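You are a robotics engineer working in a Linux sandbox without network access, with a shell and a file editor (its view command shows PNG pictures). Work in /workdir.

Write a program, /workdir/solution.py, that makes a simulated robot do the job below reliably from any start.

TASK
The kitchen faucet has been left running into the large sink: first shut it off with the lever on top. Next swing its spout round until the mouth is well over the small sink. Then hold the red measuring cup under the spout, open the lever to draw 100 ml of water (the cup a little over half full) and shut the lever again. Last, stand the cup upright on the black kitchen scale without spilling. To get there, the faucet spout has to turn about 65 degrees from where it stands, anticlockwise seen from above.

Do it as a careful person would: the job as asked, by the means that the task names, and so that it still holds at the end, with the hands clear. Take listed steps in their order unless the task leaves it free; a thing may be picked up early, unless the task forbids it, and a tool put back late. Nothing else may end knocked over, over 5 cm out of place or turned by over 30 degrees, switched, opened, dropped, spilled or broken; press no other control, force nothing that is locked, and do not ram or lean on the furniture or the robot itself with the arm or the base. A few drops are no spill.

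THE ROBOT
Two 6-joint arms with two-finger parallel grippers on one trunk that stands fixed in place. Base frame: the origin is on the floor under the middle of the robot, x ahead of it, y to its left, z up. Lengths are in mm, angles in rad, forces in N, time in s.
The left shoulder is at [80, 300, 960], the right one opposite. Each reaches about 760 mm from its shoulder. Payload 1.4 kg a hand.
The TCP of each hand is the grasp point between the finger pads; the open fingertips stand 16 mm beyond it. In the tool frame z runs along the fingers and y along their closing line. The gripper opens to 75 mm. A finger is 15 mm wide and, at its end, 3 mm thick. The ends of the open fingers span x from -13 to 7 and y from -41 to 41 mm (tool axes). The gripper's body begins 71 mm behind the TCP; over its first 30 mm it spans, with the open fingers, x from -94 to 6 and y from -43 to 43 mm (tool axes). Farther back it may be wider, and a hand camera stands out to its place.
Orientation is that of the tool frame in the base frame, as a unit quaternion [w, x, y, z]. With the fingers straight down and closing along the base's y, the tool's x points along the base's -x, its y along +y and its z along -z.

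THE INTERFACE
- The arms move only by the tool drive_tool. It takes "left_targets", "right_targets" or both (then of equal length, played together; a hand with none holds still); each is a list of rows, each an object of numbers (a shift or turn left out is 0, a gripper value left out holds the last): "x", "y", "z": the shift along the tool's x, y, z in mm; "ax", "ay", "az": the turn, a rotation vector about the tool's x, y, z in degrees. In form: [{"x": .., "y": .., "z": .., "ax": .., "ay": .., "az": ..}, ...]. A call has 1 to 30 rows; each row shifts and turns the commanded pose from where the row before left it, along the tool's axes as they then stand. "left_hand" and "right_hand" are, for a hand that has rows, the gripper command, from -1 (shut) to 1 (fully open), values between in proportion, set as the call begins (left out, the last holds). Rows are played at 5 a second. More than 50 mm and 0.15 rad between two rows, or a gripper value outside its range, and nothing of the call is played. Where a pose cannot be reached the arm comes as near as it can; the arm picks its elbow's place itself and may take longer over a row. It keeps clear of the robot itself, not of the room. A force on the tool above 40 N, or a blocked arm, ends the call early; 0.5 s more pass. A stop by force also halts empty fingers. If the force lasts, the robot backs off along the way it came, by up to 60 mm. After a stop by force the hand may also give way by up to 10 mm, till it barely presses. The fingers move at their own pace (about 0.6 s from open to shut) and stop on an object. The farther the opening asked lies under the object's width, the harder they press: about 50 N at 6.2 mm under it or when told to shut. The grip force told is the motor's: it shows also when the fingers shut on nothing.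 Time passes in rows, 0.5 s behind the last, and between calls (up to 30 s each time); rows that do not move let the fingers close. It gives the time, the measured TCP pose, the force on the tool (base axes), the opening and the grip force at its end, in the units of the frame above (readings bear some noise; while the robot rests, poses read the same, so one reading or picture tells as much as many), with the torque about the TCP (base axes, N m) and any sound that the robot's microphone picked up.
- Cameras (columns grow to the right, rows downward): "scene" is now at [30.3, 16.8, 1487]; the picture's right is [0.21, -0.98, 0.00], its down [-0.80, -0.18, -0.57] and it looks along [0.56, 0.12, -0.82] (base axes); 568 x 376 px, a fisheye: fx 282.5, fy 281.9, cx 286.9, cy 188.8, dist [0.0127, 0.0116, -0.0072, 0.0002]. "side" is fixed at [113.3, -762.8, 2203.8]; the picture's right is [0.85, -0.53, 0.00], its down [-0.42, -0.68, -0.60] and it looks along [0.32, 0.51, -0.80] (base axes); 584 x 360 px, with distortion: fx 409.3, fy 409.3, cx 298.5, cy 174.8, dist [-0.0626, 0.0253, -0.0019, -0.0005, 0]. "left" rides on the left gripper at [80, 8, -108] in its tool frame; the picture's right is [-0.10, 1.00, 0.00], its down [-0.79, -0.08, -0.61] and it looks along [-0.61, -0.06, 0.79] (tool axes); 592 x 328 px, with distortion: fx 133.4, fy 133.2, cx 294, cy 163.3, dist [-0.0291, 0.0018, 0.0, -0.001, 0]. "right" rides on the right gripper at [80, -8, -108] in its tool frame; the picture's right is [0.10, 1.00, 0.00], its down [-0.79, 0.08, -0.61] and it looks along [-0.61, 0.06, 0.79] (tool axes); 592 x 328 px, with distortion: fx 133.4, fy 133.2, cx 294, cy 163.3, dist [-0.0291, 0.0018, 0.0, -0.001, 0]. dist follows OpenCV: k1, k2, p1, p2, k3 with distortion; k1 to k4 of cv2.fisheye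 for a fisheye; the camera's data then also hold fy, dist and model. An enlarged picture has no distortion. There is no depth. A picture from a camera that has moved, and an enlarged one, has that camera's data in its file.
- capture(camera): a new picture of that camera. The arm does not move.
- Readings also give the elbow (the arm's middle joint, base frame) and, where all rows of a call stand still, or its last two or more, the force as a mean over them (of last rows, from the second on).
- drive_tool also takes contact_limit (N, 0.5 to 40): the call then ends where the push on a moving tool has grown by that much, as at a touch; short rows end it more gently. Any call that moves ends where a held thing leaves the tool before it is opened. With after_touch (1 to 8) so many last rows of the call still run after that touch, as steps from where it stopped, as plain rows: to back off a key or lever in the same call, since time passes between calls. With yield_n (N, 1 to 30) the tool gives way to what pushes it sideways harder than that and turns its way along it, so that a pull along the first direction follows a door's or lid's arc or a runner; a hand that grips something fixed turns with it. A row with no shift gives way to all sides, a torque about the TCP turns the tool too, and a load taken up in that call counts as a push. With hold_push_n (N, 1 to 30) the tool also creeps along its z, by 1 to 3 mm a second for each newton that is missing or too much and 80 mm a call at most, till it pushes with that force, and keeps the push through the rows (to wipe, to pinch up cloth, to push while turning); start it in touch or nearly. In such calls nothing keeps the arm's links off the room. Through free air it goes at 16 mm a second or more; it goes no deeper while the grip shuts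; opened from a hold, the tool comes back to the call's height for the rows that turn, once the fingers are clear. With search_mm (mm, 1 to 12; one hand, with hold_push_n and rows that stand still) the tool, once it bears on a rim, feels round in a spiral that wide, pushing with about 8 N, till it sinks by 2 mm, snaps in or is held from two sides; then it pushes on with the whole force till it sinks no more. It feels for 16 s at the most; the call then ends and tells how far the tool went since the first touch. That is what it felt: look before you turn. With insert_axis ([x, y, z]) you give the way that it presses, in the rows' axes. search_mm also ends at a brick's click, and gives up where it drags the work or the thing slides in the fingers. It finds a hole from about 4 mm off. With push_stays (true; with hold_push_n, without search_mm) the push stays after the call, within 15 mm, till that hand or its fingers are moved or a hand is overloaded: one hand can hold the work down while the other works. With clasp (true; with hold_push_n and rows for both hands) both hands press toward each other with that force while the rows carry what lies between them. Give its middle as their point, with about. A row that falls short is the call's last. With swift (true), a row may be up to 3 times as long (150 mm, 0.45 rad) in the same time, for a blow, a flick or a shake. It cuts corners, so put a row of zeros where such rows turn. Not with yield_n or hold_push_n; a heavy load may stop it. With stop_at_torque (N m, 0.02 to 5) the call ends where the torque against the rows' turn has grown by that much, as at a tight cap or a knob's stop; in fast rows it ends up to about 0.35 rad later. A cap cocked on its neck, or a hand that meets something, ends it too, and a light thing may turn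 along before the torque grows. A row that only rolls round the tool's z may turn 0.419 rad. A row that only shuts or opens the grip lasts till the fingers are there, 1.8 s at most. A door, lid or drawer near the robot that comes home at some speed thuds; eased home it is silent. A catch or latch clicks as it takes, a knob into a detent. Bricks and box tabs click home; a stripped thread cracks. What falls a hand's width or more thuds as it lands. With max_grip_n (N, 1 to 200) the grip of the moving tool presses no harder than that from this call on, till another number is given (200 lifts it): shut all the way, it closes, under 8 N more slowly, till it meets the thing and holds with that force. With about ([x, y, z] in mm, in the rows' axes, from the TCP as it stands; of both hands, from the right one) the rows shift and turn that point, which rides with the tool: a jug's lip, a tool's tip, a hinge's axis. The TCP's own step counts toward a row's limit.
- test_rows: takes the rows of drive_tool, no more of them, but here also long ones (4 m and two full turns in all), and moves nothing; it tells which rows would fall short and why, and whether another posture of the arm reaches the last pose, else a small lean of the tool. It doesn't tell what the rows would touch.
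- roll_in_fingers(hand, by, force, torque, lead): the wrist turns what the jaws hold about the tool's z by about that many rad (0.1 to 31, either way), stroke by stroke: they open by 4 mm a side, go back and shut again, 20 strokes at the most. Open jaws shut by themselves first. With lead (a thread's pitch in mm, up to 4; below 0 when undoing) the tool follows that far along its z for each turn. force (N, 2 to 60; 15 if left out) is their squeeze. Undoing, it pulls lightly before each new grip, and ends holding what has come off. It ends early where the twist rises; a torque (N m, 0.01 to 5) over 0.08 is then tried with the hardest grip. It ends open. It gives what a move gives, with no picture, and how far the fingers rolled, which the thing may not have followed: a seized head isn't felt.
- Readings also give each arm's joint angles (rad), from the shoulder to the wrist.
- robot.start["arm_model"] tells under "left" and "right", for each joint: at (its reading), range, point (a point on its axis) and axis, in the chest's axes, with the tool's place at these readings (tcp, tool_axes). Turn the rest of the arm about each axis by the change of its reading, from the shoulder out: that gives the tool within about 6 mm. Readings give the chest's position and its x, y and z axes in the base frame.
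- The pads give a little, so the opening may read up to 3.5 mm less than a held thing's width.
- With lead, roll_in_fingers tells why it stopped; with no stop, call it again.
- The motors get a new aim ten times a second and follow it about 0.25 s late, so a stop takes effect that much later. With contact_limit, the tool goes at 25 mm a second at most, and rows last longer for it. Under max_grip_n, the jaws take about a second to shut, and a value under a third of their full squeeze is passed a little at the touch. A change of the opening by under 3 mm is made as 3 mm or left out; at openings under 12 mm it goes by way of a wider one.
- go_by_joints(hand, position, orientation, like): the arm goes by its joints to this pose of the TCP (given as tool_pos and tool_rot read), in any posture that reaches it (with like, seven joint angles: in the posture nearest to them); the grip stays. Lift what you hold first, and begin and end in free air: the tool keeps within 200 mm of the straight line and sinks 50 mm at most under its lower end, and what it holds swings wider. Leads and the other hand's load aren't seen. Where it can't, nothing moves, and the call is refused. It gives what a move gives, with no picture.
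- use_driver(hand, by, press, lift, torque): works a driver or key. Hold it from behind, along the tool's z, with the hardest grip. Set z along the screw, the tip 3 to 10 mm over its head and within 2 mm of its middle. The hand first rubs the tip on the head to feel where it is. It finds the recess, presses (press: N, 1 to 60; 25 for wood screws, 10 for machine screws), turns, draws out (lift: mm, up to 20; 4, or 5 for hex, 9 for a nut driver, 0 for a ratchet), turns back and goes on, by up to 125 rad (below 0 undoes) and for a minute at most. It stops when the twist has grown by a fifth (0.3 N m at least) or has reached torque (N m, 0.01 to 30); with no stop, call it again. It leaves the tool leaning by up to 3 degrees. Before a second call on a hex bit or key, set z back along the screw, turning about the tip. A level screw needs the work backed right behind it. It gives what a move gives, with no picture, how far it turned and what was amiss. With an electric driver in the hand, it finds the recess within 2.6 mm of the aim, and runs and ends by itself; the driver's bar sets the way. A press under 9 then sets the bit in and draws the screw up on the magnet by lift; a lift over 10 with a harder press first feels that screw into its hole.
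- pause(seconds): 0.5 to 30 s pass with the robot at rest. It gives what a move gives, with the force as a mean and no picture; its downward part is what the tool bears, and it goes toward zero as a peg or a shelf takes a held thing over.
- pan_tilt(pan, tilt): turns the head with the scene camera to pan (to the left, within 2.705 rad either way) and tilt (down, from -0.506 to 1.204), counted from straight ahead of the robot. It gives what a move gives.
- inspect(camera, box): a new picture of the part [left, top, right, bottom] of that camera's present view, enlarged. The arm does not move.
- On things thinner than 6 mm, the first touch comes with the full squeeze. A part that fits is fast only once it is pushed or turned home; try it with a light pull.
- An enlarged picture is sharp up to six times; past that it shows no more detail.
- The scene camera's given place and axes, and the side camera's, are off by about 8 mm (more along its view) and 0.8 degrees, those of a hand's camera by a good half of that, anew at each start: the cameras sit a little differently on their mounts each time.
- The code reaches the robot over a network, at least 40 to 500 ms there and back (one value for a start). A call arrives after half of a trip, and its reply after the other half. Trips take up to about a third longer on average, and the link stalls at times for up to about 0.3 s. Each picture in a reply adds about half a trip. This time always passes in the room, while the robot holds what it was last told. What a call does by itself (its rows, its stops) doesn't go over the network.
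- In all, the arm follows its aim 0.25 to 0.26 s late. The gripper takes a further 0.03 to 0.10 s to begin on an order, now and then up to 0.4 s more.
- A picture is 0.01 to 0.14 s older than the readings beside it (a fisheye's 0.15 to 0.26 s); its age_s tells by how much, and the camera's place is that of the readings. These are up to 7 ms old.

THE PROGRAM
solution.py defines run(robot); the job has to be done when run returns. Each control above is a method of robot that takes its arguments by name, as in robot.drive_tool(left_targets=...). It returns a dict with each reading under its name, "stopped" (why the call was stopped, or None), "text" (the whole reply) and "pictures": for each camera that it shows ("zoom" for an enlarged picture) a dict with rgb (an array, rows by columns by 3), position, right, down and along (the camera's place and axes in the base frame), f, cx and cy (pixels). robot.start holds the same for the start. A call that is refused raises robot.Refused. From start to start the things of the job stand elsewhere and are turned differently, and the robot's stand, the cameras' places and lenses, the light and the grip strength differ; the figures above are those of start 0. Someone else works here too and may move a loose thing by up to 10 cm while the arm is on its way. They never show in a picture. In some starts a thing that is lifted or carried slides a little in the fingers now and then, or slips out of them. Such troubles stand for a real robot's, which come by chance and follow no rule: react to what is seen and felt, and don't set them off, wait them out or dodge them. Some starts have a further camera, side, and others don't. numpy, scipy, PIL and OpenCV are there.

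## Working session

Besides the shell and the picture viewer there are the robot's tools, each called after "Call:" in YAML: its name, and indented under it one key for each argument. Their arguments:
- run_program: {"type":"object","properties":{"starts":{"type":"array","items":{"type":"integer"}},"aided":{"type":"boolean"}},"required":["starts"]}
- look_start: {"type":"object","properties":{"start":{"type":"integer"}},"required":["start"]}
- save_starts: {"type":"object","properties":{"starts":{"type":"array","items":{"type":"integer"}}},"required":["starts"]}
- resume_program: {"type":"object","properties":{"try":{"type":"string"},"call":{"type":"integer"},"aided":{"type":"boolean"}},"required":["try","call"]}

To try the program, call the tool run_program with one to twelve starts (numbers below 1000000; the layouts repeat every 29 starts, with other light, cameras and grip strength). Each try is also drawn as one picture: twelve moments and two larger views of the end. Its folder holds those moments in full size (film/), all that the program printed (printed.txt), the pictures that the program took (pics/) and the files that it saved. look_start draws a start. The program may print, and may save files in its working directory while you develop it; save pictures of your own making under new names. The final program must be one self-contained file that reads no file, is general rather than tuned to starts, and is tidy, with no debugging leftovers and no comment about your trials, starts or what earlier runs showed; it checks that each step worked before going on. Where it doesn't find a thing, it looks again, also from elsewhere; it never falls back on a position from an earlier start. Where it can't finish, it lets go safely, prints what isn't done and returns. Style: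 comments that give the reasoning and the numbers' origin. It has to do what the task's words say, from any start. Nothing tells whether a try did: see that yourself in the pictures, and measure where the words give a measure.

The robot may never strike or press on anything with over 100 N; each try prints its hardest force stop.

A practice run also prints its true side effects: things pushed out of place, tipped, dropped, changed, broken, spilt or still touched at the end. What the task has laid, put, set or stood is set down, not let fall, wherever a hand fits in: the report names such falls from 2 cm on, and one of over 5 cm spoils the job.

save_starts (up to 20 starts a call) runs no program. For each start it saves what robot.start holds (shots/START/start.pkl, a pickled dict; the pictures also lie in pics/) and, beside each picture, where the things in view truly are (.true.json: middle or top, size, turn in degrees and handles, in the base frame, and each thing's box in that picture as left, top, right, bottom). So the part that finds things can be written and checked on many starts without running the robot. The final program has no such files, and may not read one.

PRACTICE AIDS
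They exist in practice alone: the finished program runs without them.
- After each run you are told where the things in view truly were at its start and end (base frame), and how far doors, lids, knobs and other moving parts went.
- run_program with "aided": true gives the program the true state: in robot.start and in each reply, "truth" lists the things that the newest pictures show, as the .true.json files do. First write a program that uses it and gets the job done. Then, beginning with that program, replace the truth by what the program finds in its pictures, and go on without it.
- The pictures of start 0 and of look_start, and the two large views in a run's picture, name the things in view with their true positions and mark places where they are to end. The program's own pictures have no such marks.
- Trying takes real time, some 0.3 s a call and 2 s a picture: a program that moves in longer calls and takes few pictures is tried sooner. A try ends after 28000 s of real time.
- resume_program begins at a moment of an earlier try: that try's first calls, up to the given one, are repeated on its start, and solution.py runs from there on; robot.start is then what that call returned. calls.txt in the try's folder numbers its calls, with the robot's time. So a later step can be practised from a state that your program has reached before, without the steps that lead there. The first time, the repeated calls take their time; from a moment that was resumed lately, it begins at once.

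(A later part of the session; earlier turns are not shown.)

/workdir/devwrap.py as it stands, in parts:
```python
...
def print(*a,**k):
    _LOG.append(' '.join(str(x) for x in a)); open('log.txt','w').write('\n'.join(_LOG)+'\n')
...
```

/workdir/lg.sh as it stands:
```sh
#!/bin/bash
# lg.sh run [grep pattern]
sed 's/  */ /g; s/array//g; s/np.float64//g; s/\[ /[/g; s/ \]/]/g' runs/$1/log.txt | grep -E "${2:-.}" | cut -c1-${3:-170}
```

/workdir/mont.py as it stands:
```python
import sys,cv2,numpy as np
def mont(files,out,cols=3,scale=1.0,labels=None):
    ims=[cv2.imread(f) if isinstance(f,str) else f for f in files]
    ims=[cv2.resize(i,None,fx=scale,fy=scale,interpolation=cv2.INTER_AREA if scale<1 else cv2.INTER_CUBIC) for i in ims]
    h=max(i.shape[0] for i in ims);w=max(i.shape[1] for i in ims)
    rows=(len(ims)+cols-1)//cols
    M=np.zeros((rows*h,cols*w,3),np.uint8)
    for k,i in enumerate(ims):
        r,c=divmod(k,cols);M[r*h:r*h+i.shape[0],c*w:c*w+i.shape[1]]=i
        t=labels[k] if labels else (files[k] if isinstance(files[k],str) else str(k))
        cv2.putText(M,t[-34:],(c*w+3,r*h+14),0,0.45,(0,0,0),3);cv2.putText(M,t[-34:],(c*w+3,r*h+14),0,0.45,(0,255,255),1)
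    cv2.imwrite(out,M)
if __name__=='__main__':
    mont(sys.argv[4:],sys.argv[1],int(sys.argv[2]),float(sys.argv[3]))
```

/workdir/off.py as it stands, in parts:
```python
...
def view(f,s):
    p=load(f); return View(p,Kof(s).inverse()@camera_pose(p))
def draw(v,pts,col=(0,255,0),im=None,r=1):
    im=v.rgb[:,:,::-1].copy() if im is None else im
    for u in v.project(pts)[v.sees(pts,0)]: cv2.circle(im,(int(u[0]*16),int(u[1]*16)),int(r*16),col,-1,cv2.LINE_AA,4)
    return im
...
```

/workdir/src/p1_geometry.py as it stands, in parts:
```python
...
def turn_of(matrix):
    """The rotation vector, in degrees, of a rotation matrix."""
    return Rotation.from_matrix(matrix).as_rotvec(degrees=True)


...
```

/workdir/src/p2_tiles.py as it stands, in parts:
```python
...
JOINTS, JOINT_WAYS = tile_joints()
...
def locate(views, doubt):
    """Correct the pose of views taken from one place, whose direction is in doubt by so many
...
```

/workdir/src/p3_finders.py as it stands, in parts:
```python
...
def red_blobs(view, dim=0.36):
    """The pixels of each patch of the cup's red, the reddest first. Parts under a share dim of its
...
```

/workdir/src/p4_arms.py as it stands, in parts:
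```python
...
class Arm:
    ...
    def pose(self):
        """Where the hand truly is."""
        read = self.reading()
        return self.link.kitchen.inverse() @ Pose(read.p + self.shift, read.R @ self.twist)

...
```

Call:
run_program:
  starts: [10,11,12,13,14,16]
  aided: true

```text
start 10: the program ran to its end; ended at 67 s after 96 calls; force stops 0; side effects: none; picture: runs/019_start10/film.png
truly, at the start (base frame, mm): faucet lever middle [789.0, 250.0, 1071.0], turned to 20.0 degrees (shut 0.0, open 32.0); faucet spout middle [693.0, 291.0, 1029.0], turned to -22.0 degrees (shut -22.0, open 62.0); measuring cup middle [472.0, -284.0, 949.0], turned 16.0 degrees; kitchen scale pan top [568.0, -438.0, 928.0], turned -90.0 degrees; kitchen scale tare button middle [464.0, -493.0, 929.0], slid to -0.0 (shut 0.0, open 2.0); kitchen scale middle [550.0, -438.0, 919.0], turned -90.0 degrees; lime peel middle [435.0, -817.0, 923.0], turned 15.0 degrees
truly, at the end (base frame, mm): faucet lever middle [789.0, 250.0, 1071.0], turned to 20.0 degrees (shut 0.0, open 32.0); faucet spout middle [693.0, 291.0, 1029.0], turned to -22.0 degrees (shut -22.0, open 62.0); measuring cup middle [472.0, -284.0, 949.0], turned 16.0 degrees; kitchen scale pan top [568.0, -438.0, 928.0], turned -90.0 degrees; kitchen scale tare button middle [464.0, -493.0, 929.0], slid to -0.0 (shut 0.0, open 2.0); kitchen scale middle [550.0, -438.0, 919.0], turned -90.0 degrees; blind vane sixteen middle [879.0, 330.0, 1552.0], turned to 0.0 degrees (shut 0.0, open 70.0); blind vane seventeen middle [879.0, 252.0, 1552.0], turned to 0.0 degrees (shut 0.0, open 70.0); blind vane fifteen middle [879.0, 408.0, 1552.0], turned to 0.0 degrees (shut 0.0, open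 70.0); blind vane eighteen middle [879.0, 174.0, 1552.0], turned to 0.0 degrees (shut 0.0, open 70.0); lime peel middle [435.0, -817.0, 923.0], turned 15.0 degrees; blind vane fourteen middle [879.0, 486.0, 1552.0], turned to 0.0 degrees (shut 0.0, open 70.0)
truly, parts that move: faucet lever turns from 0 (shut) to 32 (open) degrees: 20 at the start, 20 to 20 on the way, 20 at the end; faucet spout turns from -22 (shut) to 62 (open) degrees: -22 at the start, -22 to -22 on the way, -22 at the end; kitchen scale tare button slides from 0 (shut) to 2 (open) mm: -0 at the start, -0 to -0 on the way, -0 at the end; blind vane seventeen turns from 0 (shut) to 70 (open) degrees: 0 at the start, 0 to 0 on the way, 0 at the end; blind vane eighteen turns from 0 (shut) to 70 (open) degrees: 0 at the start, 0 to 0 on the way, 0 at the end; blind vane sixteen turns from 0 (shut) to 70 (open) degrees: 0 at the start, 0 to 0 on the way, 0 at the end; blind vane nineteen turns from 0 (shut) to 70 (open) degrees: 0 at the start, 0 to 0 on the way, 0 at the end; blind vane fifteen turns from 0 (shut) to 70 (open) degrees: 0 at the start, 0 to 0 on the way, 0 at the end
trouble: the left camera finds no tiles to tell where the hand is; trouble: the lever isn't found; trouble: the lever isn't found; trouble: the lever isn't found; not done: shut the faucet off; swing the spout over the small sink; draw 100 ml and stand the cup on the scale; calls 96  66.6

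start 11: the program ran to its end; ended at 249 s after 208 calls; force stops 0; side effects: none; picture: runs/019_start11/film.png
truly, at the start (base frame, mm): faucet lever middle [789.0, 250.0, 1071.0], turned to 20.0 degrees (shut 0.0, open 32.0); faucet spout middle [693.0, 291.0, 1029.0], turned to -22.0 degrees (shut -22.0, open 62.0); measuring cup middle [424.0, -267.0, 949.0], turned -123.0 degrees; kitchen scale pan top [568.0, -415.0, 928.0], turned -90.0 degrees; kitchen scale tare button middle [464.0, -470.0, 929.0], slid to -0.0 (shut 0.0, open 2.0); kitchen scale middle [550.0, -415.0, 919.0], turned -90.0 degrees; lime peel middle [435.0, -817.0, 923.0], turned 15.0 degrees
truly, at the end (base frame, mm): faucet lever middle [782.0, 250.0, 1064.0], turned to 0.0 degrees (shut 0.0, open 32.0); faucet spout middle [715.0, 175.0, 1029.0], turned to 43.0 degrees (shut -22.0, open 62.0); measuring cup middle [424.0, -267.0, 949.0], turned -123.0 degrees; kitchen scale pan top [568.0, -415.0, 928.0], turned -90.0 degrees; kitchen scale tare button middle [464.0, -470.0, 929.0], slid to -0.0 (shut 0.0, open 2.0); sponge middle [785.0, 610.0, 925.0]; kitchen scale middle [550.0, -415.0, 919.0], turned -90.0 degrees
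truly, parts that move: faucet lever turns from 0 (shut) to 32 (open) degrees: 20 at the start, -0 to 20 on the way, 0 at the end; faucet spout turns from -22 (shut) to 62 (open) degrees: -22 at the start, -22 to 43 on the way, 43 at the end; kitchen scale tare button slides from 0 (shut) to 2 (open) mm: -0 at the start, -0 to -0 on the way, -0 at the end; blind vane seventeen turns from 0 (shut) to 70 (open) degrees: 0 at the start, 0 to 0 on the way, 0 at the end; blind vane eighteen turns from 0 (shut) to 70 (open) degrees: 0 at the start, 0 to 0 on the way, 0 at the end; blind vane sixteen turns from 0 (shut) to 70 (open) degrees: 0 at the start, 0 to 0 on the way, 0 at the end; sponge drawer slides from 0 (shut) to 390 (open) mm: 0 at the start, 0 to 0 on the way, 0 at the end
trouble: the cup can't be gripped; trouble: the cup can't be gripped; trouble: the cup can't be gripped; trouble: the cup can't be gripped; not done: draw 100 ml and stand the cup on the scale; calls 206 248.5

start 12: the program ran to its end; ended at 849 s after 732 calls; force stops 9, the hardest at 55 N; side effects: none; picture: runs/019_start12/film.png
truly, at the start (base frame, mm): faucet lever middle [789.0, 250.0, 1071.0], turned to 20.0 degrees (shut 0.0, open 32.0); faucet spout middle [693.0, 291.0, 1029.0], turned to -22.0 degrees (shut -22.0, open 62.0); measuring cup middle [490.0, -228.0, 949.0], turned 176.0 degrees; kitchen scale pan top [527.0, -380.0, 928.0], turned -90.0 degrees; kitchen scale tare button middle [423.0, -435.0, 929.0], slid to -0.0 (shut 0.0, open 2.0); kitchen scale middle [509.0, -380.0, 919.0], turned -90.0 degrees; lime peel middle [435.0, -817.0, 923.0], turned 15.0 degrees; dessert plate middle [435.0, -850.0, 920.0], turned 0.0 degrees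; orange peel middle [409.0, -865.0, 923.0], turned 14.0 degrees
truly, at the end (base frame, mm): faucet lever middle [782.0, 250.0, 1064.0], turned to 0.0 degrees (shut 0.0, open 32.0); faucet spout middle [743.0, 154.0, 1029.0], turned to 61.5 degrees (shut -22.0, open 62.0); measuring cup middle [579.0, -196.0, 949.0], turned -171.0 degrees; kitchen scale pan top [527.0, -380.0, 928.0], turned -90.0 degrees; kitchen scale middle [509.0, -380.0, 919.0], turned -90.0 degrees; measuring cup middle [709.0, -250.0, 949.0], turned 0.0 degrees; kitchen scale tare button middle [423.0, -435.0, 929.0], slid to -0.0 (shut 0.0, open 2.0); sink stopper middle [805.0, -50.0, 924.0], turned 0.0 degrees; sponge drawer middle [542.0, -415.0, 675.0], slid to 0.0 (shut 0.0, open 390.0); blind vane seventeen middle [879.0, 252.0, 1552.0], turned to 0.0 degrees (shut 0.0, open 70.0); blind vane eighteen middle [879.0, 174.0, 1552.0], turned to 0.0 degrees (shut 0.0, open 70.0); blind vane sixteen middle [879.0, 330.0, 1552.0], turned to 0.0 degrees (shut 0.0, open 70.0)
truly, parts that move: faucet lever turns from 0 (shut) to 32 (open) degrees: 20 at the start, -0 to 32 on the way, 0 at the end; faucet spout turns from -22 (shut) to 62 (open) degrees: -22 at the start, -22 to 61.5 on the way, 61.5 at the end; kitchen scale tare button slides from 0 (shut) to 2 (open) mm: -0 at the start, -0 to -0 on the way, -0 at the end; blind vane seventeen turns from 0 (shut) to 70 (open) degrees: 0 at the start, 0 to 0 on the way, 0 at the end; blind vane eighteen turns from 0 (shut) to 70 (open) degrees: 0 at the start, 0 to 0 on the way, 0 at the end; blind vane sixteen turns from 0 (shut) to 70 (open) degrees: 0 at the start, 0 to 0 on the way, 0 at the end; blind vane nineteen turns from 0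 (shut) to 70 (open) degrees: 0 at the start, 0 to 0 on the way, 0 at the end; sponge drawer slides from 0 (shut) to 390 (open) mm: 0 at the start, 0 to 0 on the way, 0 at the end
cup holds 0 ml 14 32.3; the cup holds 0 ml 14 34.3; the cup holds 0 ml 14 36.3; the cup holds 0 ml 14 38.3; the cup holds 0 ml 14 40.3; the cup holds 0 ml 14 42.3; the cup holds 0 ml 14 44.3; the cup holds 0 ml 14 46.3; trouble: the water doesn't come to 100 ml; trouble: the right camera finds no tiles to tell where the hand is; not done: draw 100 ml and stand the cup on the scale; calls 728 846.4

start 13: the program ran to its end; ended at 115 s after 119 calls; force stops 1, the hardest at 40 N; side effects: none; picture: runs/019_start13/film.png
truly, at the start (base frame, mm): faucet lever middle [839.0, 250.0, 1071.0], turned to 20.0 degrees (shut 0.0, open 32.0); faucet spout middle [743.0, 291.0, 1029.0], turned to -22.0 degrees (shut -22.0, open 62.0); measuring cup middle [628.0, -188.0, 949.0], turned -107.0 degrees; kitchen scale pan top [692.0, -380.0, 928.0], turned -90.0 degrees; kitchen scale tare button middle [588.0, -435.0, 929.0], slid to -0.0 (shut 0.0, open 2.0); sponge drawer middle [592.0, -415.0, 675.0], slid to 0.0 (shut 0.0, open 390.0); kitchen scale middle [674.0, -380.0, 919.0], turned -90.0 degrees
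truly, at the end (base frame, mm): faucet lever middle [839.0, 250.0, 1071.0], turned to 20.0 degrees (shut 0.0, open 32.0); faucet spout middle [743.0, 291.0, 1029.0], turned to -22.0 degrees (shut -22.0, open 62.0); measuring cup middle [628.0, -188.0, 949.0], turned -107.0 degrees; kitchen scale pan top [692.0, -380.0, 928.0], turned -90.0 degrees; kitchen scale tare button middle [588.0, -435.0, 929.0], slid to -0.0 (shut 0.0, open 2.0); blind vane sixteen middle [929.0, 330.0, 1552.0], turned to 0.0 degrees (shut 0.0, open 70.0); blind vane fifteen middle [929.0, 408.0, 1552.0], turned to 0.0 degrees (shut 0.0, open 70.0); blind vane seventeen middle [929.0, 252.0, 1552.0], turned to 0.0 degrees (shut 0.0, open 70.0); blind vane fourteen middle [929.0, 486.0, 1552.0], turned to 0.0 degrees (shut 0.0, open 70.0); kitchen scale middle [674.0, -380.0, 919.0], turned -90.0 degrees; blind vane eighteen middle [929.0, 174.0, 1552.0], turned to 0.0 degrees (shut 0.0, open 70.0)
truly, parts that move: faucet lever turns from 0 (shut) to 32 (open) degrees: 20 at the start, 20 to 20 on the way, 20 at the end; faucet spout turns from -22 (shut) to 62 (open) degrees: -22 at the start, -22 to -22 on the way, -22 at the end; kitchen scale tare button slides from 0 (shut) to 2 (open) mm: -0 at the start, -0 to -0 on the way, -0 at the end; sponge drawer slides from 0 (shut) to 390 (open) mm: 0 at the start, 0 to 0 on the way, 0 at the end; blind vane seventeen turns from 0 (shut) to 70 (open) degrees: 0 at the start, 0 to 0 on the way, 0 at the end; blind vane eighteen turns from 0 (shut) to 70 (open) degrees: 0 at the start, 0 to 0 on the way, 0 at the end; blind vane sixteen turns from 0 (shut) to 70 (open) degrees: 0 at the start, 0 to 0 on the way, 0 at the end; blind vane nineteen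 turns from 0 (shut) to 70 (open) degrees: 0 at the start, 0 to 0 on the way, 0 at the end
eft hand): the force on the tool passed its limit at 40 N (the readings are from after the stop); the commanded pose is now the measured one; trouble: the lever isn't found; trouble: the lever isn't found; trouble: the left camera finds no tiles to tell where the hand is; not done: shut the faucet off; swing the spout over the small sink; draw 100 ml and stand the cup on the scale; calls 119 113.9

start 14: the program ran to its end; ended at 268 s after 257 calls; force stops 0; side effects: none; picture: runs/019_start14/film.png
truly, at the start (base frame, mm): faucet lever middle [789.0, 250.0, 1071.0], turned to 20.0 degrees (shut 0.0, open 32.0); faucet spout middle [693.0, 291.0, 1029.0], turned to -22.0 degrees (shut -22.0, open 62.0); measuring cup middle [518.0, -208.0, 949.0], turned -50.0 degrees; kitchen scale pan top [498.0, -380.0, 928.0], turned -90.0 degrees; kitchen scale tare button middle [394.0, -435.0, 929.0], slid to -0.0 (shut 0.0, open 2.0); kitchen scale middle [480.0, -380.0, 919.0], turned -90.0 degrees; lime peel middle [435.0, -817.0, 923.0], turned 15.0 degrees; dessert plate middle [435.0, -850.0, 920.0], turned 0.0 degrees; orange peel middle [409.0, -865.0, 923.0], turned 14.0 degrees
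truly, at the end (base frame, mm): faucet lever middle [782.0, 250.0, 1064.0], turned to 0.0 degrees (shut 0.0, open 32.0); faucet spout middle [714.0, 176.0, 1029.0], turned to 42.5 degrees (shut -22.0, open 62.0); measuring cup middle [492.0, -384.0, 967.0], turned -43.0 degrees; kitchen scale pan top [498.0, -380.0, 928.0], turned -90.0 degrees; kitchen scale tare button middle [394.0, -435.0, 929.0], slid to -0.0 (shut 0.0, open 2.0); kitchen scale middle [480.0, -380.0, 919.0], turned -90.0 degrees; lime peel middle [435.0, -817.0, 923.0], turned 15.0 degrees
truly, parts that move: faucet lever turns from 0 (shut) to 32 (open) degrees: 20 at the start, -0 to 20 on the way, 0 at the end; faucet spout turns from -22 (shut) to 62 (open) degrees: -22 at the start, -22 to 42.5 on the way, 42.5 at the end; kitchen scale tare button slides from 0 (shut) to 2 (open) mm: -0 at the start, -0 to -0 on the way, -0 at the end; blind vane seventeen turns from 0 (shut) to 70 (open) degrees: 0 at the start, 0 to 0 on the way, 0 at the end; blind vane eighteen turns from 0 (shut) to 70 (open) degrees: 0 at the start, 0 to 0 on the way, 0 at the end; blind vane sixteen turns from 0 (shut) to 70 (open) degrees: 0 at the start, 0 to 0 on the way, 0 at the end; sponge drawer slides from 0 (shut) to 390 (open) mm: 0 at the start, 0 to 0 on the way, 0 at the end; disposal switch turns from 0 (shut) to 36 (open) degrees: -0 at the start, -0 to -0 on the way, -0 at the end
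the cup holds 23 ml 8 8.3; the cup holds 69 ml 10 9.761362095057565; the cup holds 95 ml 5 9.761362095057565; the cup holds 105 ml 1 9.761362095057565; done: the cup stands on the scale with about 105 ml; calls 255 267.0

start 16: the program ran to its end; ended at 251 s after 216 calls; force stops 0; side effects: none; picture: runs/019_start16/film.png
truly, at the start (base frame, mm): faucet lever middle [789.0, 250.0, 1071.0], turned to 20.0 degrees (shut 0.0, open 32.0); faucet spout middle [693.0, 291.0, 1029.0], turned to -22.0 degrees (shut -22.0, open 62.0); measuring cup middle [473.0, -256.0, 949.0], turned -177.0 degrees; kitchen scale pan top [648.0, -380.0, 928.0], turned -90.0 degrees; kitchen scale tare button middle [544.0, -435.0, 929.0], slid to -0.0 (shut 0.0, open 2.0); kitchen scale middle [630.0, -380.0, 919.0], turned -90.0 degrees; lime peel middle [435.0, -817.0, 923.0], turned 15.0 degrees
truly, at the end (base frame, mm): faucet lever middle [782.0, 250.0, 1064.0], turned to 0.0 degrees (shut 0.0, open 32.0); faucet spout middle [714.0, 176.0, 1029.0], turned to 42.6 degrees (shut -22.0, open 62.0); measuring cup middle [654.0, -382.0, 967.0], turned 170.0 degrees; kitchen scale pan top [648.0, -380.0, 928.0], turned -90.0 degrees; kitchen scale tare button middle [544.0, -435.0, 929.0], slid to -0.0 (shut 0.0, open 2.0); kitchen scale middle [630.0, -380.0, 919.0], turned -90.0 degrees; lime peel middle [435.0, -817.0, 923.0], turned 15.0 degrees
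truly, parts that move: faucet lever turns from 0 (shut) to 32 (open) degrees: 20 at the start, 0 to 20 on the way, 0 at the end; faucet spout turns from -22 (shut) to 62 (open) degrees: -22 at the start, -22 to 42.6 on the way, 42.6 at the end; kitchen scale tare button slides from 0 (shut) to 2 (open) mm: -0 at the start, -0 to -0 on the way, -0 at the end; blind vane seventeen turns from 0 (shut) to 70 (open) degrees: 0 at the start, 0 to 0 on the way, 0 at the end; blind vane sixteen turns from 0 (shut) to 70 (open) degrees: 0 at the start, 0 to 0 on the way, 0 at the end; blind vane eighteen turns from 0 (shut) to 70 (open) degrees: 0 at the start, 0 to 0 on the way, 0 at the end; sponge drawer slides from 0 (shut) to 390 (open) mm: 0 at the start, 0 to 0 on the way, 0 at the end; disposal switch turns from 0 (shut) to 36 (open) degrees: -0 at the start, -0 to -0 on the way, -0 at the end
the cup holds 23 ml 8 8.3; the cup holds 57 ml 10 9.761362095057565; the cup holds 95 ml 9 9.761362095057565; done: the cup stands on the scale with about 95 ml; calls 214 248.7
```

```bash
cd /workdir; echo == 10; ./lg.sh 019_start10 | head -40; echo == 13; ./lg.sh 019_start13 | head -50
```

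```text
== 10
 8.8 calib left True (([-12.8, 3. , 0.6]), (6.081058406516787))
 8.8 calib right True (([-5. , 3.4, -0.5]), (2.353188355559231))
 13.7 sight left [-221. 115.9 283.4] [-29.8 8.2 -0.2] shift [0. -0. 0.] hits 338 0.70 F [-5.9, -2.8, -2.7]
 13.7 lever seen 20.25 true 20.0
 19.3 sight left [-93.8 -3.5 221.3] [0. -12.3 -0.6] shift [-4. -14.1 -42.8] hits 71 1.00 F [-6.0, 0.3, -0.7]
 22.0 sight left [-50.5 -1.9 219.2] [-0.1 -12. -0.] shift [-3.6 -15.1 -43.] hits 68 1.00 F [0.6, -0.3, 0.6]
 23.9 grip left -1 0.0
 25.5 grip left 0.3 48.3
 30.3 lever seen 19.75 true 20.0
 36.8 sight left [-93.2 -5.2 140.5] [-0. -11.4 0.4] shift [-3.8 -14.7 -119.6] hits 81 0.81 F [-2.2, 0.3, 0.3]
 39.0 sight left [-97.9 -0. 220.9] [0. -12.7 -0.2] shift [-3.8 -14.7 -119.6] hits 43 0.96 F [6.2, -0.7, 3.3]
 39.0 sight left [-97.9 -0. 220.9] [0. -12.7 -0.2] shift [-3.8 -14.7 -119.6] hits 44 0.98 F [6.2, -0.7, 3.3]
trouble: the left camera finds no tiles to tell where the hand is
 48.3 sight left [-198.7 119.4 216.8] [-31.1 14.9 -9.7] shift [13.5 -11.8 -141.9] hits 211 0.77 F [-3.5, -2.6, -3.9]
 48.3 sight left [-198.7 119.4 216.8] [-31.1 14.9 -9.7] shift [13.5 -11.8 -141.9] hits 124 0.70 F [-3.5, -2.6, -3.9]
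 48.3 lever seen None true 20.0
 50.6 sight left [-213.1 98.7 226.7] [-31. 10.1 -4.1] shift [6.4 -8.6 -160.7] hits 185 0.80 F [1.4, 1.2, 0.7]
 50.6 sight left [-213.1 98.7 226.7] [-31. 10.1 -4.1] shift [6.4 -8.6 -160.7] hits 115 0.75 F [1.4, 1.2, 0.7]
 50.6 lever seen None true 20.0
 52.9 sight left [-220.9 68.8 227.2] [-31. 12.6 -4.9] shift [6.4 -8.6 -160.7] hits 182 0.72 F [-1.4, -0.4, -1.7]
 52.9 sight left [-218.9 68. 233.4] [-31. 13.5 -4.9] shift [8.4 -9.4 -154.5] hits 128 0.78 F [-1.4, -0.4, -1.7]
 52.9 lever seen None true 20.0
trouble: the lever isn't found
 55.1 sight left [-216.1 113.6 231.9] [-30.6 11.6 -5.] shift [10.4 -10.9 -151.8] hits 191 0.79 F [-2.3, -1.1, -1.2]
 55.1 sight left [-216.1 113.6 231.9] [-30.6 11.6 -5.] shift [10.4 -10.9 -151.8] hits 114 0.71 F [-2.3, -1.1, -1.2]
 55.1 lever seen None true 20.0
 57.5 sight left [-219.7 92.4 233.4] [-30.8 11.5 -4.8] shift [8.6 -8.6 -156.5] hits 194 0.80 F [-4.4, -0.4, -4.2]
 57.5 sight left [-219.7 92.4 233.4] [-30.8 11.5 -4.8] shift [8.6 -8.6 -156.5] hits 118 0.73 F [-4.4, -0.4, -4.2]
 57.5 lever seen None true 20.0
 59.7 sight left [-215.1 71.9 231.9] [-31.2 12.3 -5.3] shift [8.6 -8.6 -156.5] hits 163 0.70 F [1.0, 2.5, 1.9]
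 59.7 sight left [-214.5 72.1 227.1] [-31.3 12.6 -5.5] shift [9.2 -8.5 -161.3] hits 122 0.78 F [1.0, 2.5, 1.9]
 59.7 lever seen None true 20.0
trouble: the lever isn't found
 62.2 sight left [-213.6 112.8 231.9] [-30.7 12.9 -5.8] shift [12.9 -11.1 -149.1] hits 195 0.76 F [3.7, 1.5, 1.2]
 62.2 sight left [-210.9 115.7 231.4] [-31.1 12.9 -5.9] shift [15.7 -8.3 -149.6] hits 132 0.78 F [3.7, 1.5, 1.2]
 62.2 lever seen None true 20.0
 64.4 sight left [-218.3 93.2 234.7] [-30.3 10.8 -3.9] shift [8.2 -8.4 -158.3] hits 107 0.75 F [-0.8, -0.2, -2.3]
 64.4 lever seen None true 20.0
 66.6 sight left [-215.2 71. 229.7] [-31.5 13.3 -5.9] shift [8.9 -7.9 -154.4] hits 116 0.79 F [-4.5, -0.7, -3.4]
 66.6 lever seen None true 20.0
== 13
 12.9 calib left True (([-4.7, 2.2, 7.2]), (3.28728328894923))
 12.9 calib right True (([-2.6, 4.9, 5.7]), (2.024687378357083))
 18.2 lever seen 21.0 true 20.0
 27.5 sight left [-89.3 -3.8 219.] [-0.1 -11.8 -0.5] shift [4.2 1.2 -60.5] hits 67 0.96 F [-3.1, 0.6, -1.1]
 30.1 sight left [-95.1 -1. 220.3] [-0.1 -12.5 -0.1] shift [4.7 1.3 -60.2] hits 66 0.97 F [-3.2, 0.1, -3.6]
 34.8 sight left [-52.2 0.9 220.1] [0.1 -12. -0.1] shift [2.5 2.7 -60.2] hits 64 0.98 F [-2.8, 0.6, 0.4]
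 37.3 grip left -1 0.0
 39.0 grip left 0.3 48.8
 44.3 lever seen 19.5 true 20.0
 52.3 sight left [-90.3 -4.4 212.7] [0.1 -11.7 0.] shift [4.2 0.4 -60.8] hits 71 1.00 F [-5.5, -0.1, -0.7]
 55.0 sight left [-95.4 1.9 215.1] [0.1 -12.2 0.] shift [4.5 2.5 -62.9] hits 69 0.96 F [3.4, 0.4, 0.3]
 60.5 sight left [-54.7 -2. 218.] [-0.1 -12.2 0.1] shift [2. 0.6 -62.6] hits 61 0.95 F [-8.1, 1.2, -0.9]
 63.0 sight left [-52.7 0. 217.9] [0.1 -12.1 -0.1] shift [1.6 0.6 -62.4] hits 63 0.95 F [-8.8, 0.4, -2.2]
 65.7 grip left -1 0.0
 67.6 grip left 0.3 48.4
 72.9 lever seen 19.75 true 20.0
 83.6 sight left [-95.4 -0.4 215.8] [-0.2 -11.6 -0.] shift [3.4 0.5 -138.] hits 54 0.96 F [-10.4, 0.1, -5.2]
 83.6 sight left [-95.4 -0.4 215.8] [-0.2 -11.6 -0.] shift [3.4 0.5 -138.] hits 54 0.98 F [-10.4, 0.1, -5.2]
 88.6 !! stopped in row 1 (left hand): the force on the tool passed its limit at 40 N (the readings are from after the stop); the commanded pose is now the measured one [
trouble: the left arm was stopped: stopped in row 1 (left hand): the force on the tool passed its limit at 40 N (the readings are from after the stop); the commanded pose
 94.5 sight left [-236. 109.7 244.1] [-30.4 10. -8.3] shift [3.1 -1.1 -121.6] hits 130 0.81 F [-4.2, -1.5, -2.9]
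 94.5 lever seen None true 20.0
 97.8 sight left [-221.7 93.9 226.] [-31.4 13.7 -6.4] shift [5.3 1.9 -118.6] hits 130 0.80 F [-3.4, -1.1, -1.6]
 97.8 lever seen None true 20.0
101.0 sight left [-218.7 73.4 230.2] [-31. 12.2 -4.8] shift [1. 1.9 -120.] hits 130 0.82 F [-7.3, -0.6, -6.0]
101.0 lever seen None true 20.0
trouble: the lever isn't found
104.1 sight left [-222.2 112.4 224.2] [-31.2 13.2 -6.8] shift [4.6 -1.1 -118.4] hits 271 0.82 F [-4.8, -2.4, -3.2]
104.1 sight left [-222.2 112.4 224.2] [-31.2 13.2 -6.8] shift [4.6 -1.1 -118.4] hits 132 0.75 F [-4.8, -2.4, -3.2]
104.1 lever seen None true 20.0
107.2 sight left [-196. 94.4 223.2] [-32.7 19.9 -9.9] shift [23. 1.7 -119.8] hits 262 0.79 F [-4.2, -0.2, -2.7]
107.2 sight left [-195.9 94.7 222.2] [-32.6 19.8 -9.8] shift [23.1 1.9 -120.8] hits 153 0.80 F [-4.2, -0.2, -2.7]
107.2 lever seen None true 20.0
110.8 sight left [-227.6 69. 305.8] [-29.5 6. 1.5] shift [23.1 1.9 -120.8] hits 94 0.68 F [2.5, 1.8, 5.2]
110.8 sight left [-227.6 69. 305.8] [-29.5 6. 1.5] shift [23.1 1.9 -120.8] hits 86 0.61 F [2.5, 1.8, 5.2]
110.8 lever seen None true 20.0
trouble: the lever isn't found
trouble: the left camera finds no tiles to tell where the hand is
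not done: shut the faucet off; swing the spout over the small sink; draw 100 ml and stand the cup on the scale
calls 119 113.9
```

```bash
cd /workdir && echo == 11; ./lg.sh 019_start11 'cup|yaw|calib|sight|trouble' | head -40; echo == 12; ./lg.sh 019_start12 | head -90
```

```text
== 11
 8.8 calib left True (([-2.6, -1. , -2.2]), (0.6083598006326979))
 8.8 calib right True (([-1.3, 1.3, 4.8]), (0.947905760291913))
 23.0 sight left [-52.4 -1.3 218.4] [-0.3 -12. -0.1] shift [23.7 7.1 -18.7] hits 84 0.98 F [-4.5, 0.2, -0.5]
 66.5 cup seen [-383.6 -510.6 18.] 0.72 true (([-371., -517., 39.]), 0)
 66.5 cup seen [-371. -517.2 0.] 0.71 true (([-371., -517., 39.]), 0)
 66.5 yaw 6 straight 6 clutter 78 [-5.8 -547.9 0.]
 69.6 cup tracked None 32.08 true (([-371., -517., 39.]), 0)
 74.8 cup seen [-383.3 -510.4 18.] 0.68 true (([-371., -517., 39.]), 0)
 74.8 cup seen [-371. -517. 0.] 0.67 true (([-371., -517., 39.]), 0)
 74.8 yaw 6 straight 6 clutter 81 [-1.3 -548.4 0.]
 77.9 cup tracked None 15.66 true (([-371., -517., 39.]), 0)
 84.8 cup seen [-383.3 -510.4 18.] 0.68 true (([-371., -517., 39.]), 0)
 84.8 cup seen [-370.9 -517. 0.] 0.67 true (([-371., -517., 39.]), 0)
 84.8 yaw 6 straight 6 clutter 80 [-3.4 -547.6 0.]
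 87.8 cup tracked None 25.12 true (([-371., -517., 39.]), 0)
 93.6 cup seen [-383.5 -510.4 18.] 0.71 true (([-371., -517., 39.]), 0)
 93.6 cup seen [-370.9 -517.2 0.] 0.67 true (([-371., -517., 39.]), 0)
 93.6 yaw 6 straight 6 clutter 80 [-4. -547. 0.]
 96.6 cup tracked None 40.20 true (([-371., -517., 39.]), 0)
102.3 cup seen [-382.7 -510.5 18.] 0.67 true (([-371., -517., 39.]), 0)
102.3 cup seen [-370.7 -517.1 0.] 0.66 true (([-371., -517., 39.]), 0)
102.3 yaw 6 straight 6 clutter 79 [-4.3 -548. 0.]
105.3 cup tracked None 37.96 true (([-371., -517., 39.]), 0)
trouble: the cup can't be gripped
111.6 cup seen [-383.3 -510.4 18.] 0.68 true (([-371., -517., 39.]), 0)
111.6 cup seen [-370.9 -517. 0.] 0.67 true (([-371., -517., 39.]), 0)
111.6 yaw 6 straight 6 clutter 79 [-3.3 -548. 0.]
114.6 cup tracked None 42.24 true (([-371., -517., 39.]), 0)
120.5 cup seen [-383.4 -510.4 18.] 0.68 true (([-371., -517., 39.]), 0)
120.5 cup seen [-370.9 -517. 0.] 0.68 true (([-371., -517., 39.]), 0)
120.5 yaw 6 straight 6 clutter 78 [-3.5 -548.4 0.]
123.5 cup tracked None 42.00 true (([-371., -517., 39.]), 0)
129.1 cup seen [-383.5 -510.4 18.] 0.72 true (([-371., -517., 39.]), 0)
129.1 cup seen [-370.9 -517.1 0.] 0.67 true (([-371., -517., 39.]), 0)
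129.1 yaw 6 straight 6 clutter 81 [-4.2 -547. 0.]
132.1 cup tracked None 43.54 true (([-371., -517., 39.]), 0)
138.5 cup seen [-383.3 -510.4 18.] 0.70 true (([-371., -517., 39.]), 0)
138.5 cup seen [-370.9 -517.1 0.] 0.66 true (([-371., -517., 39.]), 0)
138.5 yaw 6 straight 6 clutter 76 [-6.3 -547.1 0.]
141.6 cup tracked None 39.53 true (([-371., -517., 39.]), 0)
== 12
 8.7 calib left True (([1.6, 3.9, 1.4]), (1.7035332112292896))
 8.7 calib right True (([-9.2, 3.7, 8.1]), (5.331178766073087))
 13.6 lever seen 20.0 true 20.0
 23.3 sight left [-51.1 1.3 219.3] [0.2 -12.1 0.1] shift [-23.4 10.5 14.] hits 79 0.96 F [-4.5, 0.5, -0.6]
 25.3 grip left -1 16.3
 27.9 drive to 2.0 true 5.2 F 10.3 LH 5.7 bend 61
 28.8 drive to 1.2 true 4.4 F 10.6 LH 4.8 bend 62
 29.6 drive to 0.4 true 3.8 F 10.2 LH 4.1 bend 62
 30.4 drive to -0.4 true 2.9 F 10.7 LH 3.5 bend 63
 31.2 drive to -1.2 true 2.2 F 9.5 LH 2.6 bend 63
 32.0 drive to -2.0 true 1.2 F 12.3 LH 2.0 bend 63
 32.9 drive to -2.8 true 0.5 F 10.6 LH 1.2 bend 64
 33.7 drive to -3.6 true -0.0 F 13.6 LH 0.7 bend 64
 34.5 drive to -4.4 true -0.0 F 14.7 LH 0.5 bend 64
 35.3 drive to -5.2 true -0.0 F 19.5 LH 0.6 bend 65
 37.8 grip left 0.3 49.3
 42.4 lever seen 0.0 true 0.0
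 46.1 spout seen -22.0 true -22.0 1.18
 61.5 spout seen 42.0 true 41.2 1.37
 66.0 scale seen (([-287., -630., 0.]), 0) 0.85 true [-286. -630. 9.]
 66.0 cup seen [-321.8 -471.1 18.] 0.96 true (([-305., -478., 39.]), 0)
 66.0 cup seen [-304.9 -477.6 0.] 0.27 true (([-305., -478., 39.]), 0)
 66.0 yaw 11 straight 11 clutter 64 [-50. -510.2 0.]
 69.0 cup tracked [-302.1 -477.2 -0.6] 0.59 true (([-305., -478., 39.]), 0)
 72.8 cup tracked [-212.9 -437.7 -1.9] 0.63 true (([-221., -441., 39.]), 0)
 78.2 scale seen (([-287., -630., 0.]), 0) 0.88 true [-286. -630. 9.]
 78.2 cup seen [-236.6 -437.1 18.] 0.94 true (([-221., -441., 39.]), 0)
 78.2 cup seen [-220.6 -440.2 0.] 0.38 true (([-221., -441., 39.]), 0)
 78.2 yaw 13 straight 13 clutter 66 [-52.6 -511.1 0.]
 81.6 cup tracked [-215.6 -439.3 -1.1] 0.51 true (([-221., -441., 39.]), 0)
 84.0 cup tracked [-216.4 -439.5 -0.4] 0.40 true (([-221., -441., 39.]), 0)
 86.3 cup tracked [-217.2 -438.9 -0.6] 0.43 true (([-221., -441., 39.]), 0)
 89.0 grip right -1 63.2
 89.0 cup tracked [-217.1 -438.5 -1.1] 0.51 true (([-220., -440., 39.]), 0)
 91.7 held foot [-3.2 0.2 -57.5] axis [1.1 0.] w 63.2 fit 0.36 centre [-271. -452.1 129.3] true (([-274., -452., 130.]), 0)
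 94.2 held foot [-2.8 0.1 -57.5] axis [0.7 0.] w 63.2 fit 0.35 centre [-278.4 -230.7 114.9] true (([-280., -232., 115.]), 1)
 98.2 held foot [-3. -0. -57.6] axis [1.4 0.] w 63.2 fit 0.55 centre [-165.9 -149.2 -11.] true (([-169., -152., -11.]), 12)
110.5 grip left -1 16.3
111.4 drive to -0.8 true -0.0 F 4.8 LH -0.1 bend 64
112.2 drive to -1.6 true -0.0 F 4.8 LH -0.2 bend 64
113.0 drive to -2.4 true -0.0 F 8.6 LH -0.2 bend 64
113.9 drive to -3.2 true -0.0 F 9.4 LH -0.2 bend 64
114.7 drive to -4.0 true -0.0 F 14.7 LH -0.2 bend 64
115.5 drive to -4.8 true -0.0 F 17.1 LH -0.2 bend 65
116.3 drive to -5.6 true -0.0 F 19.3 LH -0.3 bend 65
120.2 drive to -5.6 true -0.0 F 12.6 LH -0.3 bend 65
129.8 held foot [-9.1 1.3 -56.] axis [-5.4 0.] w 59.5 fit 0.65 centre [-476.5 -369.8 103.9] true (([-469., -373., 98.]), 7)
132.6 level 24.25 0.40 cup [-470.9 -368.1 59.7] axis [0.8 -5.9 57.] true (([-469., -373., 98.]), 7)
the cup holds 37 ml 8 8.3
136.8 held foot [-6.7 1.6 -55.5] axis [-7.5 0.] w 59.2 fit 0.28 centre [-277.9 -228.7 114.7] true (([-276., -230., 114.]), 3)
141.3 !! stopped in row 16 (right hand): the force on the tool passed its limit at 47 N (the readings are from after the stop); the commanded pose is now the measured one
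trouble: the right arm was stopped: stopped in row 16 (right hand): the force on the tool passed its limit at 47 N (the readings are from after the stop); the commanded p
142.1 drive to -6.4 true -0.0 F 4.4 LH -0.2 bend 65
142.9 drive to -7.2 true -0.0 F 8.9 LH -0.2 bend 65
143.7 drive to -8.0 true -0.0 F 10.9 LH -0.2 bend 65
144.6 drive to -8.8 true -0.0 F 11.7 LH -0.2 bend 65
145.4 drive to -9.6 true -0.0 F 13.6 LH -0.3 bend 66
148.4 grip left 0.3 49.3
155.5 held foot [-6.8 1.7 -55.6] axis [-7.5 0.] w 59.2 fit 0.27 centre [-278.2 -231.2 119.] true (([-279., -232., 119.]), 1)
160.1 held foot [-6.4 1.6 -55.4] axis [-7.9 0.] w 59.2 fit 0.34 centre [-160.7 -145.9 -13.5] true (([-164., -150., -15.]), 20)
174.8 grip left -1 16.3
175.6 drive to -0.8 true 0.1 F 7.5 LH 0.1 bend 64
176.4 drive to -1.6 true -0.0 F 10.8 LH -0.1 bend 64
177.2 drive to -2.4 true -0.0 F 12.8 LH -0.2 bend 65
178.1 drive to -3.2 true -0.0 F 16.1 LH -0.2 bend 65
178.9 drive to -4.0 true -0.0 F 16.3 LH -0.3 bend 65
179.7 drive to -4.8 true -0.0 F 20.7 LH -0.3 bend 65
182.9 drive to -4.8 true -0.0 F 13.0 LH -0.4 bend 65
191.8 held foot [-7.5 1.5 -55.] axis [-10.1 0.] w 59.2 fit 0.65 centre [-475. -362.2 104.2] true (([-468., -362., 100.]), 1)
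191.8 level 0 0.02 cup [-471.1 -361.6 63.7] axis [-1.6 0.5 57.3] true (([-468., -362., 100.]), 1)
the cup holds 0 ml 5 8.3
196.1 held foot [-5.9 1.5 -53.9] axis [-14. 0.] w 58.5 fit 0.56 centre [-280.3 -227.8 118.4] true (([-279., -227., 118.]), 5)
201.2 held foot [-5.4 1.4 -54.] axis [-14.4 0.] w 58.8 fit 0.48 centre [-125.8 -185.9 4.2] true (([-126., -194., 3.]), 28)
212.5 drive to -5.6 true -0.0 F 19.4 LH -0.5 bend 65
217.5 drive to -5.6 true -0.0 F 16.2 LH -0.4 bend 65
226.8 held foot [-6.6 1.4 -54.1] axis [-13.7 0.] w 58.8 fit 0.67 centre [-488.1 -347.7 103.] true (([-486., -338., 99.]), 1)
226.8 level 0 0.03 cup [-489.4 -339.1 63.1] axis [-1. 1.8 57.3] true (([-486., -338., 99.]), 1)
the cup holds 0 ml 14 10.3
231.0 held foot [-4.1 1.4 -53.2] axis [-17.5 0.] w 58.5 fit 0.65 centre [-287.4 -220.1 111.2] true (([-290., -211., 109.]), 4)
236.4 held foot [-3.5 1.1 -53.3] axis [-17.9 0.] w 58.5 fit 0.65 centre [-160.9 -137.8 -13.5] true (([-165., -137., -13.]), 28)
248.2 drive to -5.6 true -0.0 F 17.3 LH -0.4 bend 66
257.8 held foot [-10.1 2.2 -47.6] axis [-22.2 0.] w 57.1 fit 0.79 centre [-470.4 -366.9 113.9] true (([-461., -368., 112.]), 3)
257.8 level 0 0.02 cup [-416.1 -381.9 -8.3] axis [-3.8 1.4 57.2] true (([-461., -368., 112.]), 3)
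the cup holds 0 ml 14 12.3
262.8 held foot [-10.5 1.5 -48.3] axis [-19.4 0.] w 57.1 fit 0.73 centre [-293.6 -240.5 74.2] true (([-288., -241., 74.]), 10)
269.5 held foot [-10.2 1.3 -48.5] axis [-19. 0.] w 57.1 fit 0.64 centre [-153.6 -139.6 -5.9] true (([-157., -142., -7.]), 30)
270.9 sight right [-139.6 -131.4 3.1] [36.1 14.4 -0.] shift [-15.3 8.4 4.4] hits 79 0.85 F [-7.4, -5.0, -1.7]
272.1 drive to -6.4 true -0.0 F 20.1 LH -0.5 bend 66
277.2 drive to -6.4 true -0.0 F 19.4 LH -0.4 bend 66
286.0 held foot [-10.9 1.1 -48.9] axis [-18.8 0.] w 57.1 fit 0.79 centre [-473.9 -358.8 106.8] true (([-467., -360., 106.]), 3)
```

```bash
cd /workdir && sed -n 1,22p runs/019_start10/calls.txt | cut -c1-150; ls runs/019_start10/pics | grep png | head -20 | tr '\n' ' '; echo; ls runs/019_start13/pics | grep png | head -20 | tr '\n' ' '; echo; ls runs/019_start11/pics | grep png | tr '\n' ' ' | cut -c1-900
```

```text
1 3.5 s drive_tool
2 6.5 s drive_tool
3 7.8 s pan_tilt
4 8.8 s pause
5 8.9 s capture
6 10.4 s capture
7 10.6 s inspect
8 10.7 s capture
9 10.8 s inspect
10 13.7 s drive_tool
11 13.8 s capture
12 13.9 s inspect
13 14.3 s capture
14 14.4 s inspect
15 16.9 s drive_tool
16 17.0 s capture
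17 17.1 s inspect
18 19.3 s drive_tool
19 19.4 s capture
20 19.5 s inspect
21 21.2 s drive_tool
22 22.0 s drive_tool
000_left.png 000_right.png 000_scene.png 000_side.png 006_scene.png 007_left.png 008_zoom.png 009_right.png 010_zoom.png 012_left.png 013_zoom.png 014_left.png 016_zoom.png 018_left.png 019_zoom.png 022_left.png 023_zoom.png 026_left.png 027_zoom.png 033_left.png 
000_left.png 000_right.png 000_scene.png 000_side.png 009_scene.png 010_left.png 011_zoom.png 012_right.png 013_zoom.png 016_left.png 017_zoom.png 018_left.png 019_zoom.png 021_left.png 022_zoom.png 027_left.png 028_zoom.png 031_left.png 033_zoom.png 037_left.png 
000_left.png 000_right.png 000_scene.png 000_side.png 006_scene.png 007_left.png 008_zoom.png 009_right.png 010_zoom.png 012_left.png 013_zoom.png 014_left.png 015_zoom.png 018_left.png 019_zoom.png 022_left.png 023_zoom.png 027_left.png 028_zoom.png 047_left.png 049_zoom.png 050_left.png 051_zoom.png 054_scene.png 055_zoom.png 057_left.png 058_zoom.png 060_left.png 061_zoom.png 064_left.png 065_zoom.png 067_left.png 068_zoom.png 072_scene.png 073_zoom.png 077_scene.png 078_zoom.png 080_right.png 081_zoom.png 085_scene.png 086_zoom.png 088_right.png 089_zoom.png 093_scene.png 094_zoom.png 096_right.png 097_zoom.png 101_scene.png 102_zoom.png 104_right.png 105_zoom.png 109_scene.png 110_zoom.png 112_right.png 113_zoom.png 117_scene.png 118_zoom.png 120_right.png 121_zoom.png 125_scene.png 126_zoom.png 128_right.png 129_zoom.png 133_scene.png 134_zoom.png 136_right.png 137_zoom.png 141_sce
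```

```bash
cd /workdir && python3 mont.py v/a.png 3 0.8 runs/019_start10/pics/{008_zoom,012_left,018_left}.png runs/019_start13/pics/{021_left,027_left}.png runs/019_start11/pics/080_right.png
```

```text
(no output)
```

View /workdir/v/a.png

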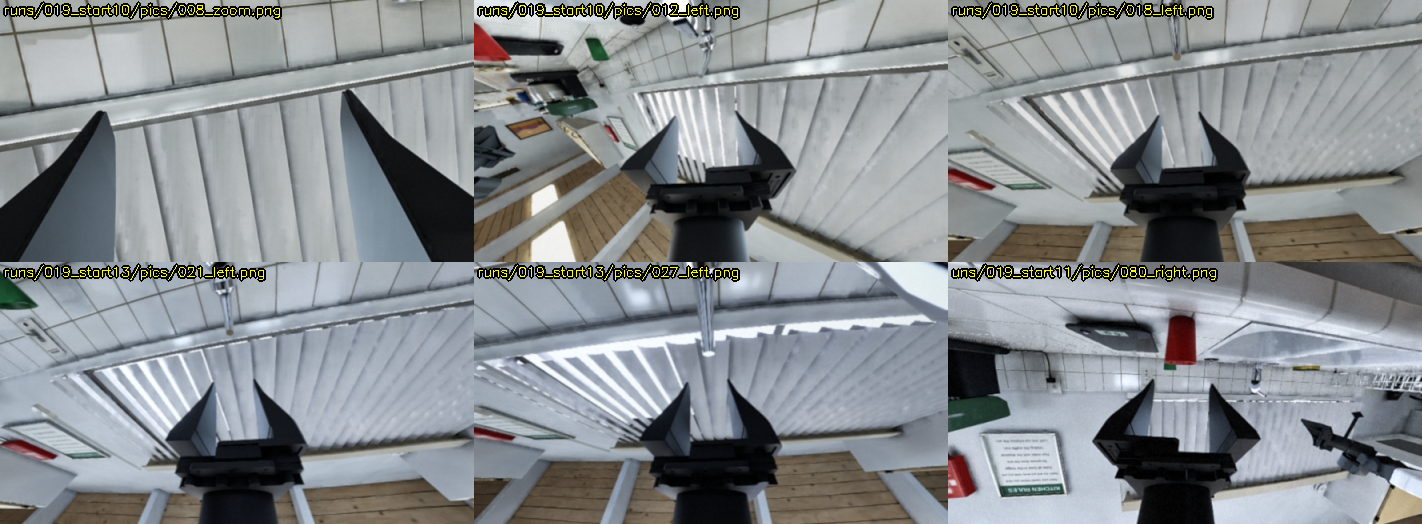

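```bash
cd /workdir && cat > t10.py <<'E'
from off import *
ims=[]
for run,s,a,b in (('019_start10',10,'012_left','013_zoom'),('019_start10',10,'018_left','019_zoom'),('019_start13',13,'021_left','022_zoom')):
    w=view(f'runs/{run}/pics/{a}',s); z=view(f'runs/{run}/pics/{b}',s); z.pose=w.pose; p0=w.pose
    im0=draw(w,JOINTS,(0,0,255))
    ok=locate([w,z],7); print(run,a,ok,locate.last,turn_of(w.pose.R@p0.R.T),'cam',p0.p)
    ims.append(draw(w,JOINTS,(0,255,0),im0)[:170]); ims.append(draw(z,JOINTS,(0,255,0),r=1.5)[:300])
mont(ims,'v/a.png',2,1.0,labels=['']*6)
v=view('runs/019_start11/pics/080_right',11)
for b in red_blobs(v): print(len(b),b.mean(0))
E
python3 t10.py
```

```text
019_start10 012_left False (np.int64(332), np.float64(0.6845360824742268), array([11. ,  1. ,  8.5])) [0. 0. 0.] cam [-326.1  172.4  217.2]
019_start10 018_left True (np.int64(168), np.float64(0.9940828402366864), array([ -0.2,   5.9, -24.8])) [4.9 1.8 2. ] cam [-279.5    7.2  214.1]
019_start13 021_left True (np.int64(148), np.float64(0.9866666666666667), array([10.2,  3.7,  8.1])) [4.  4.2 1.6] cam [-284.3   12.1  214.7]
1166 [ 14.7 268.6]
1736 [290.8 102.5]
```

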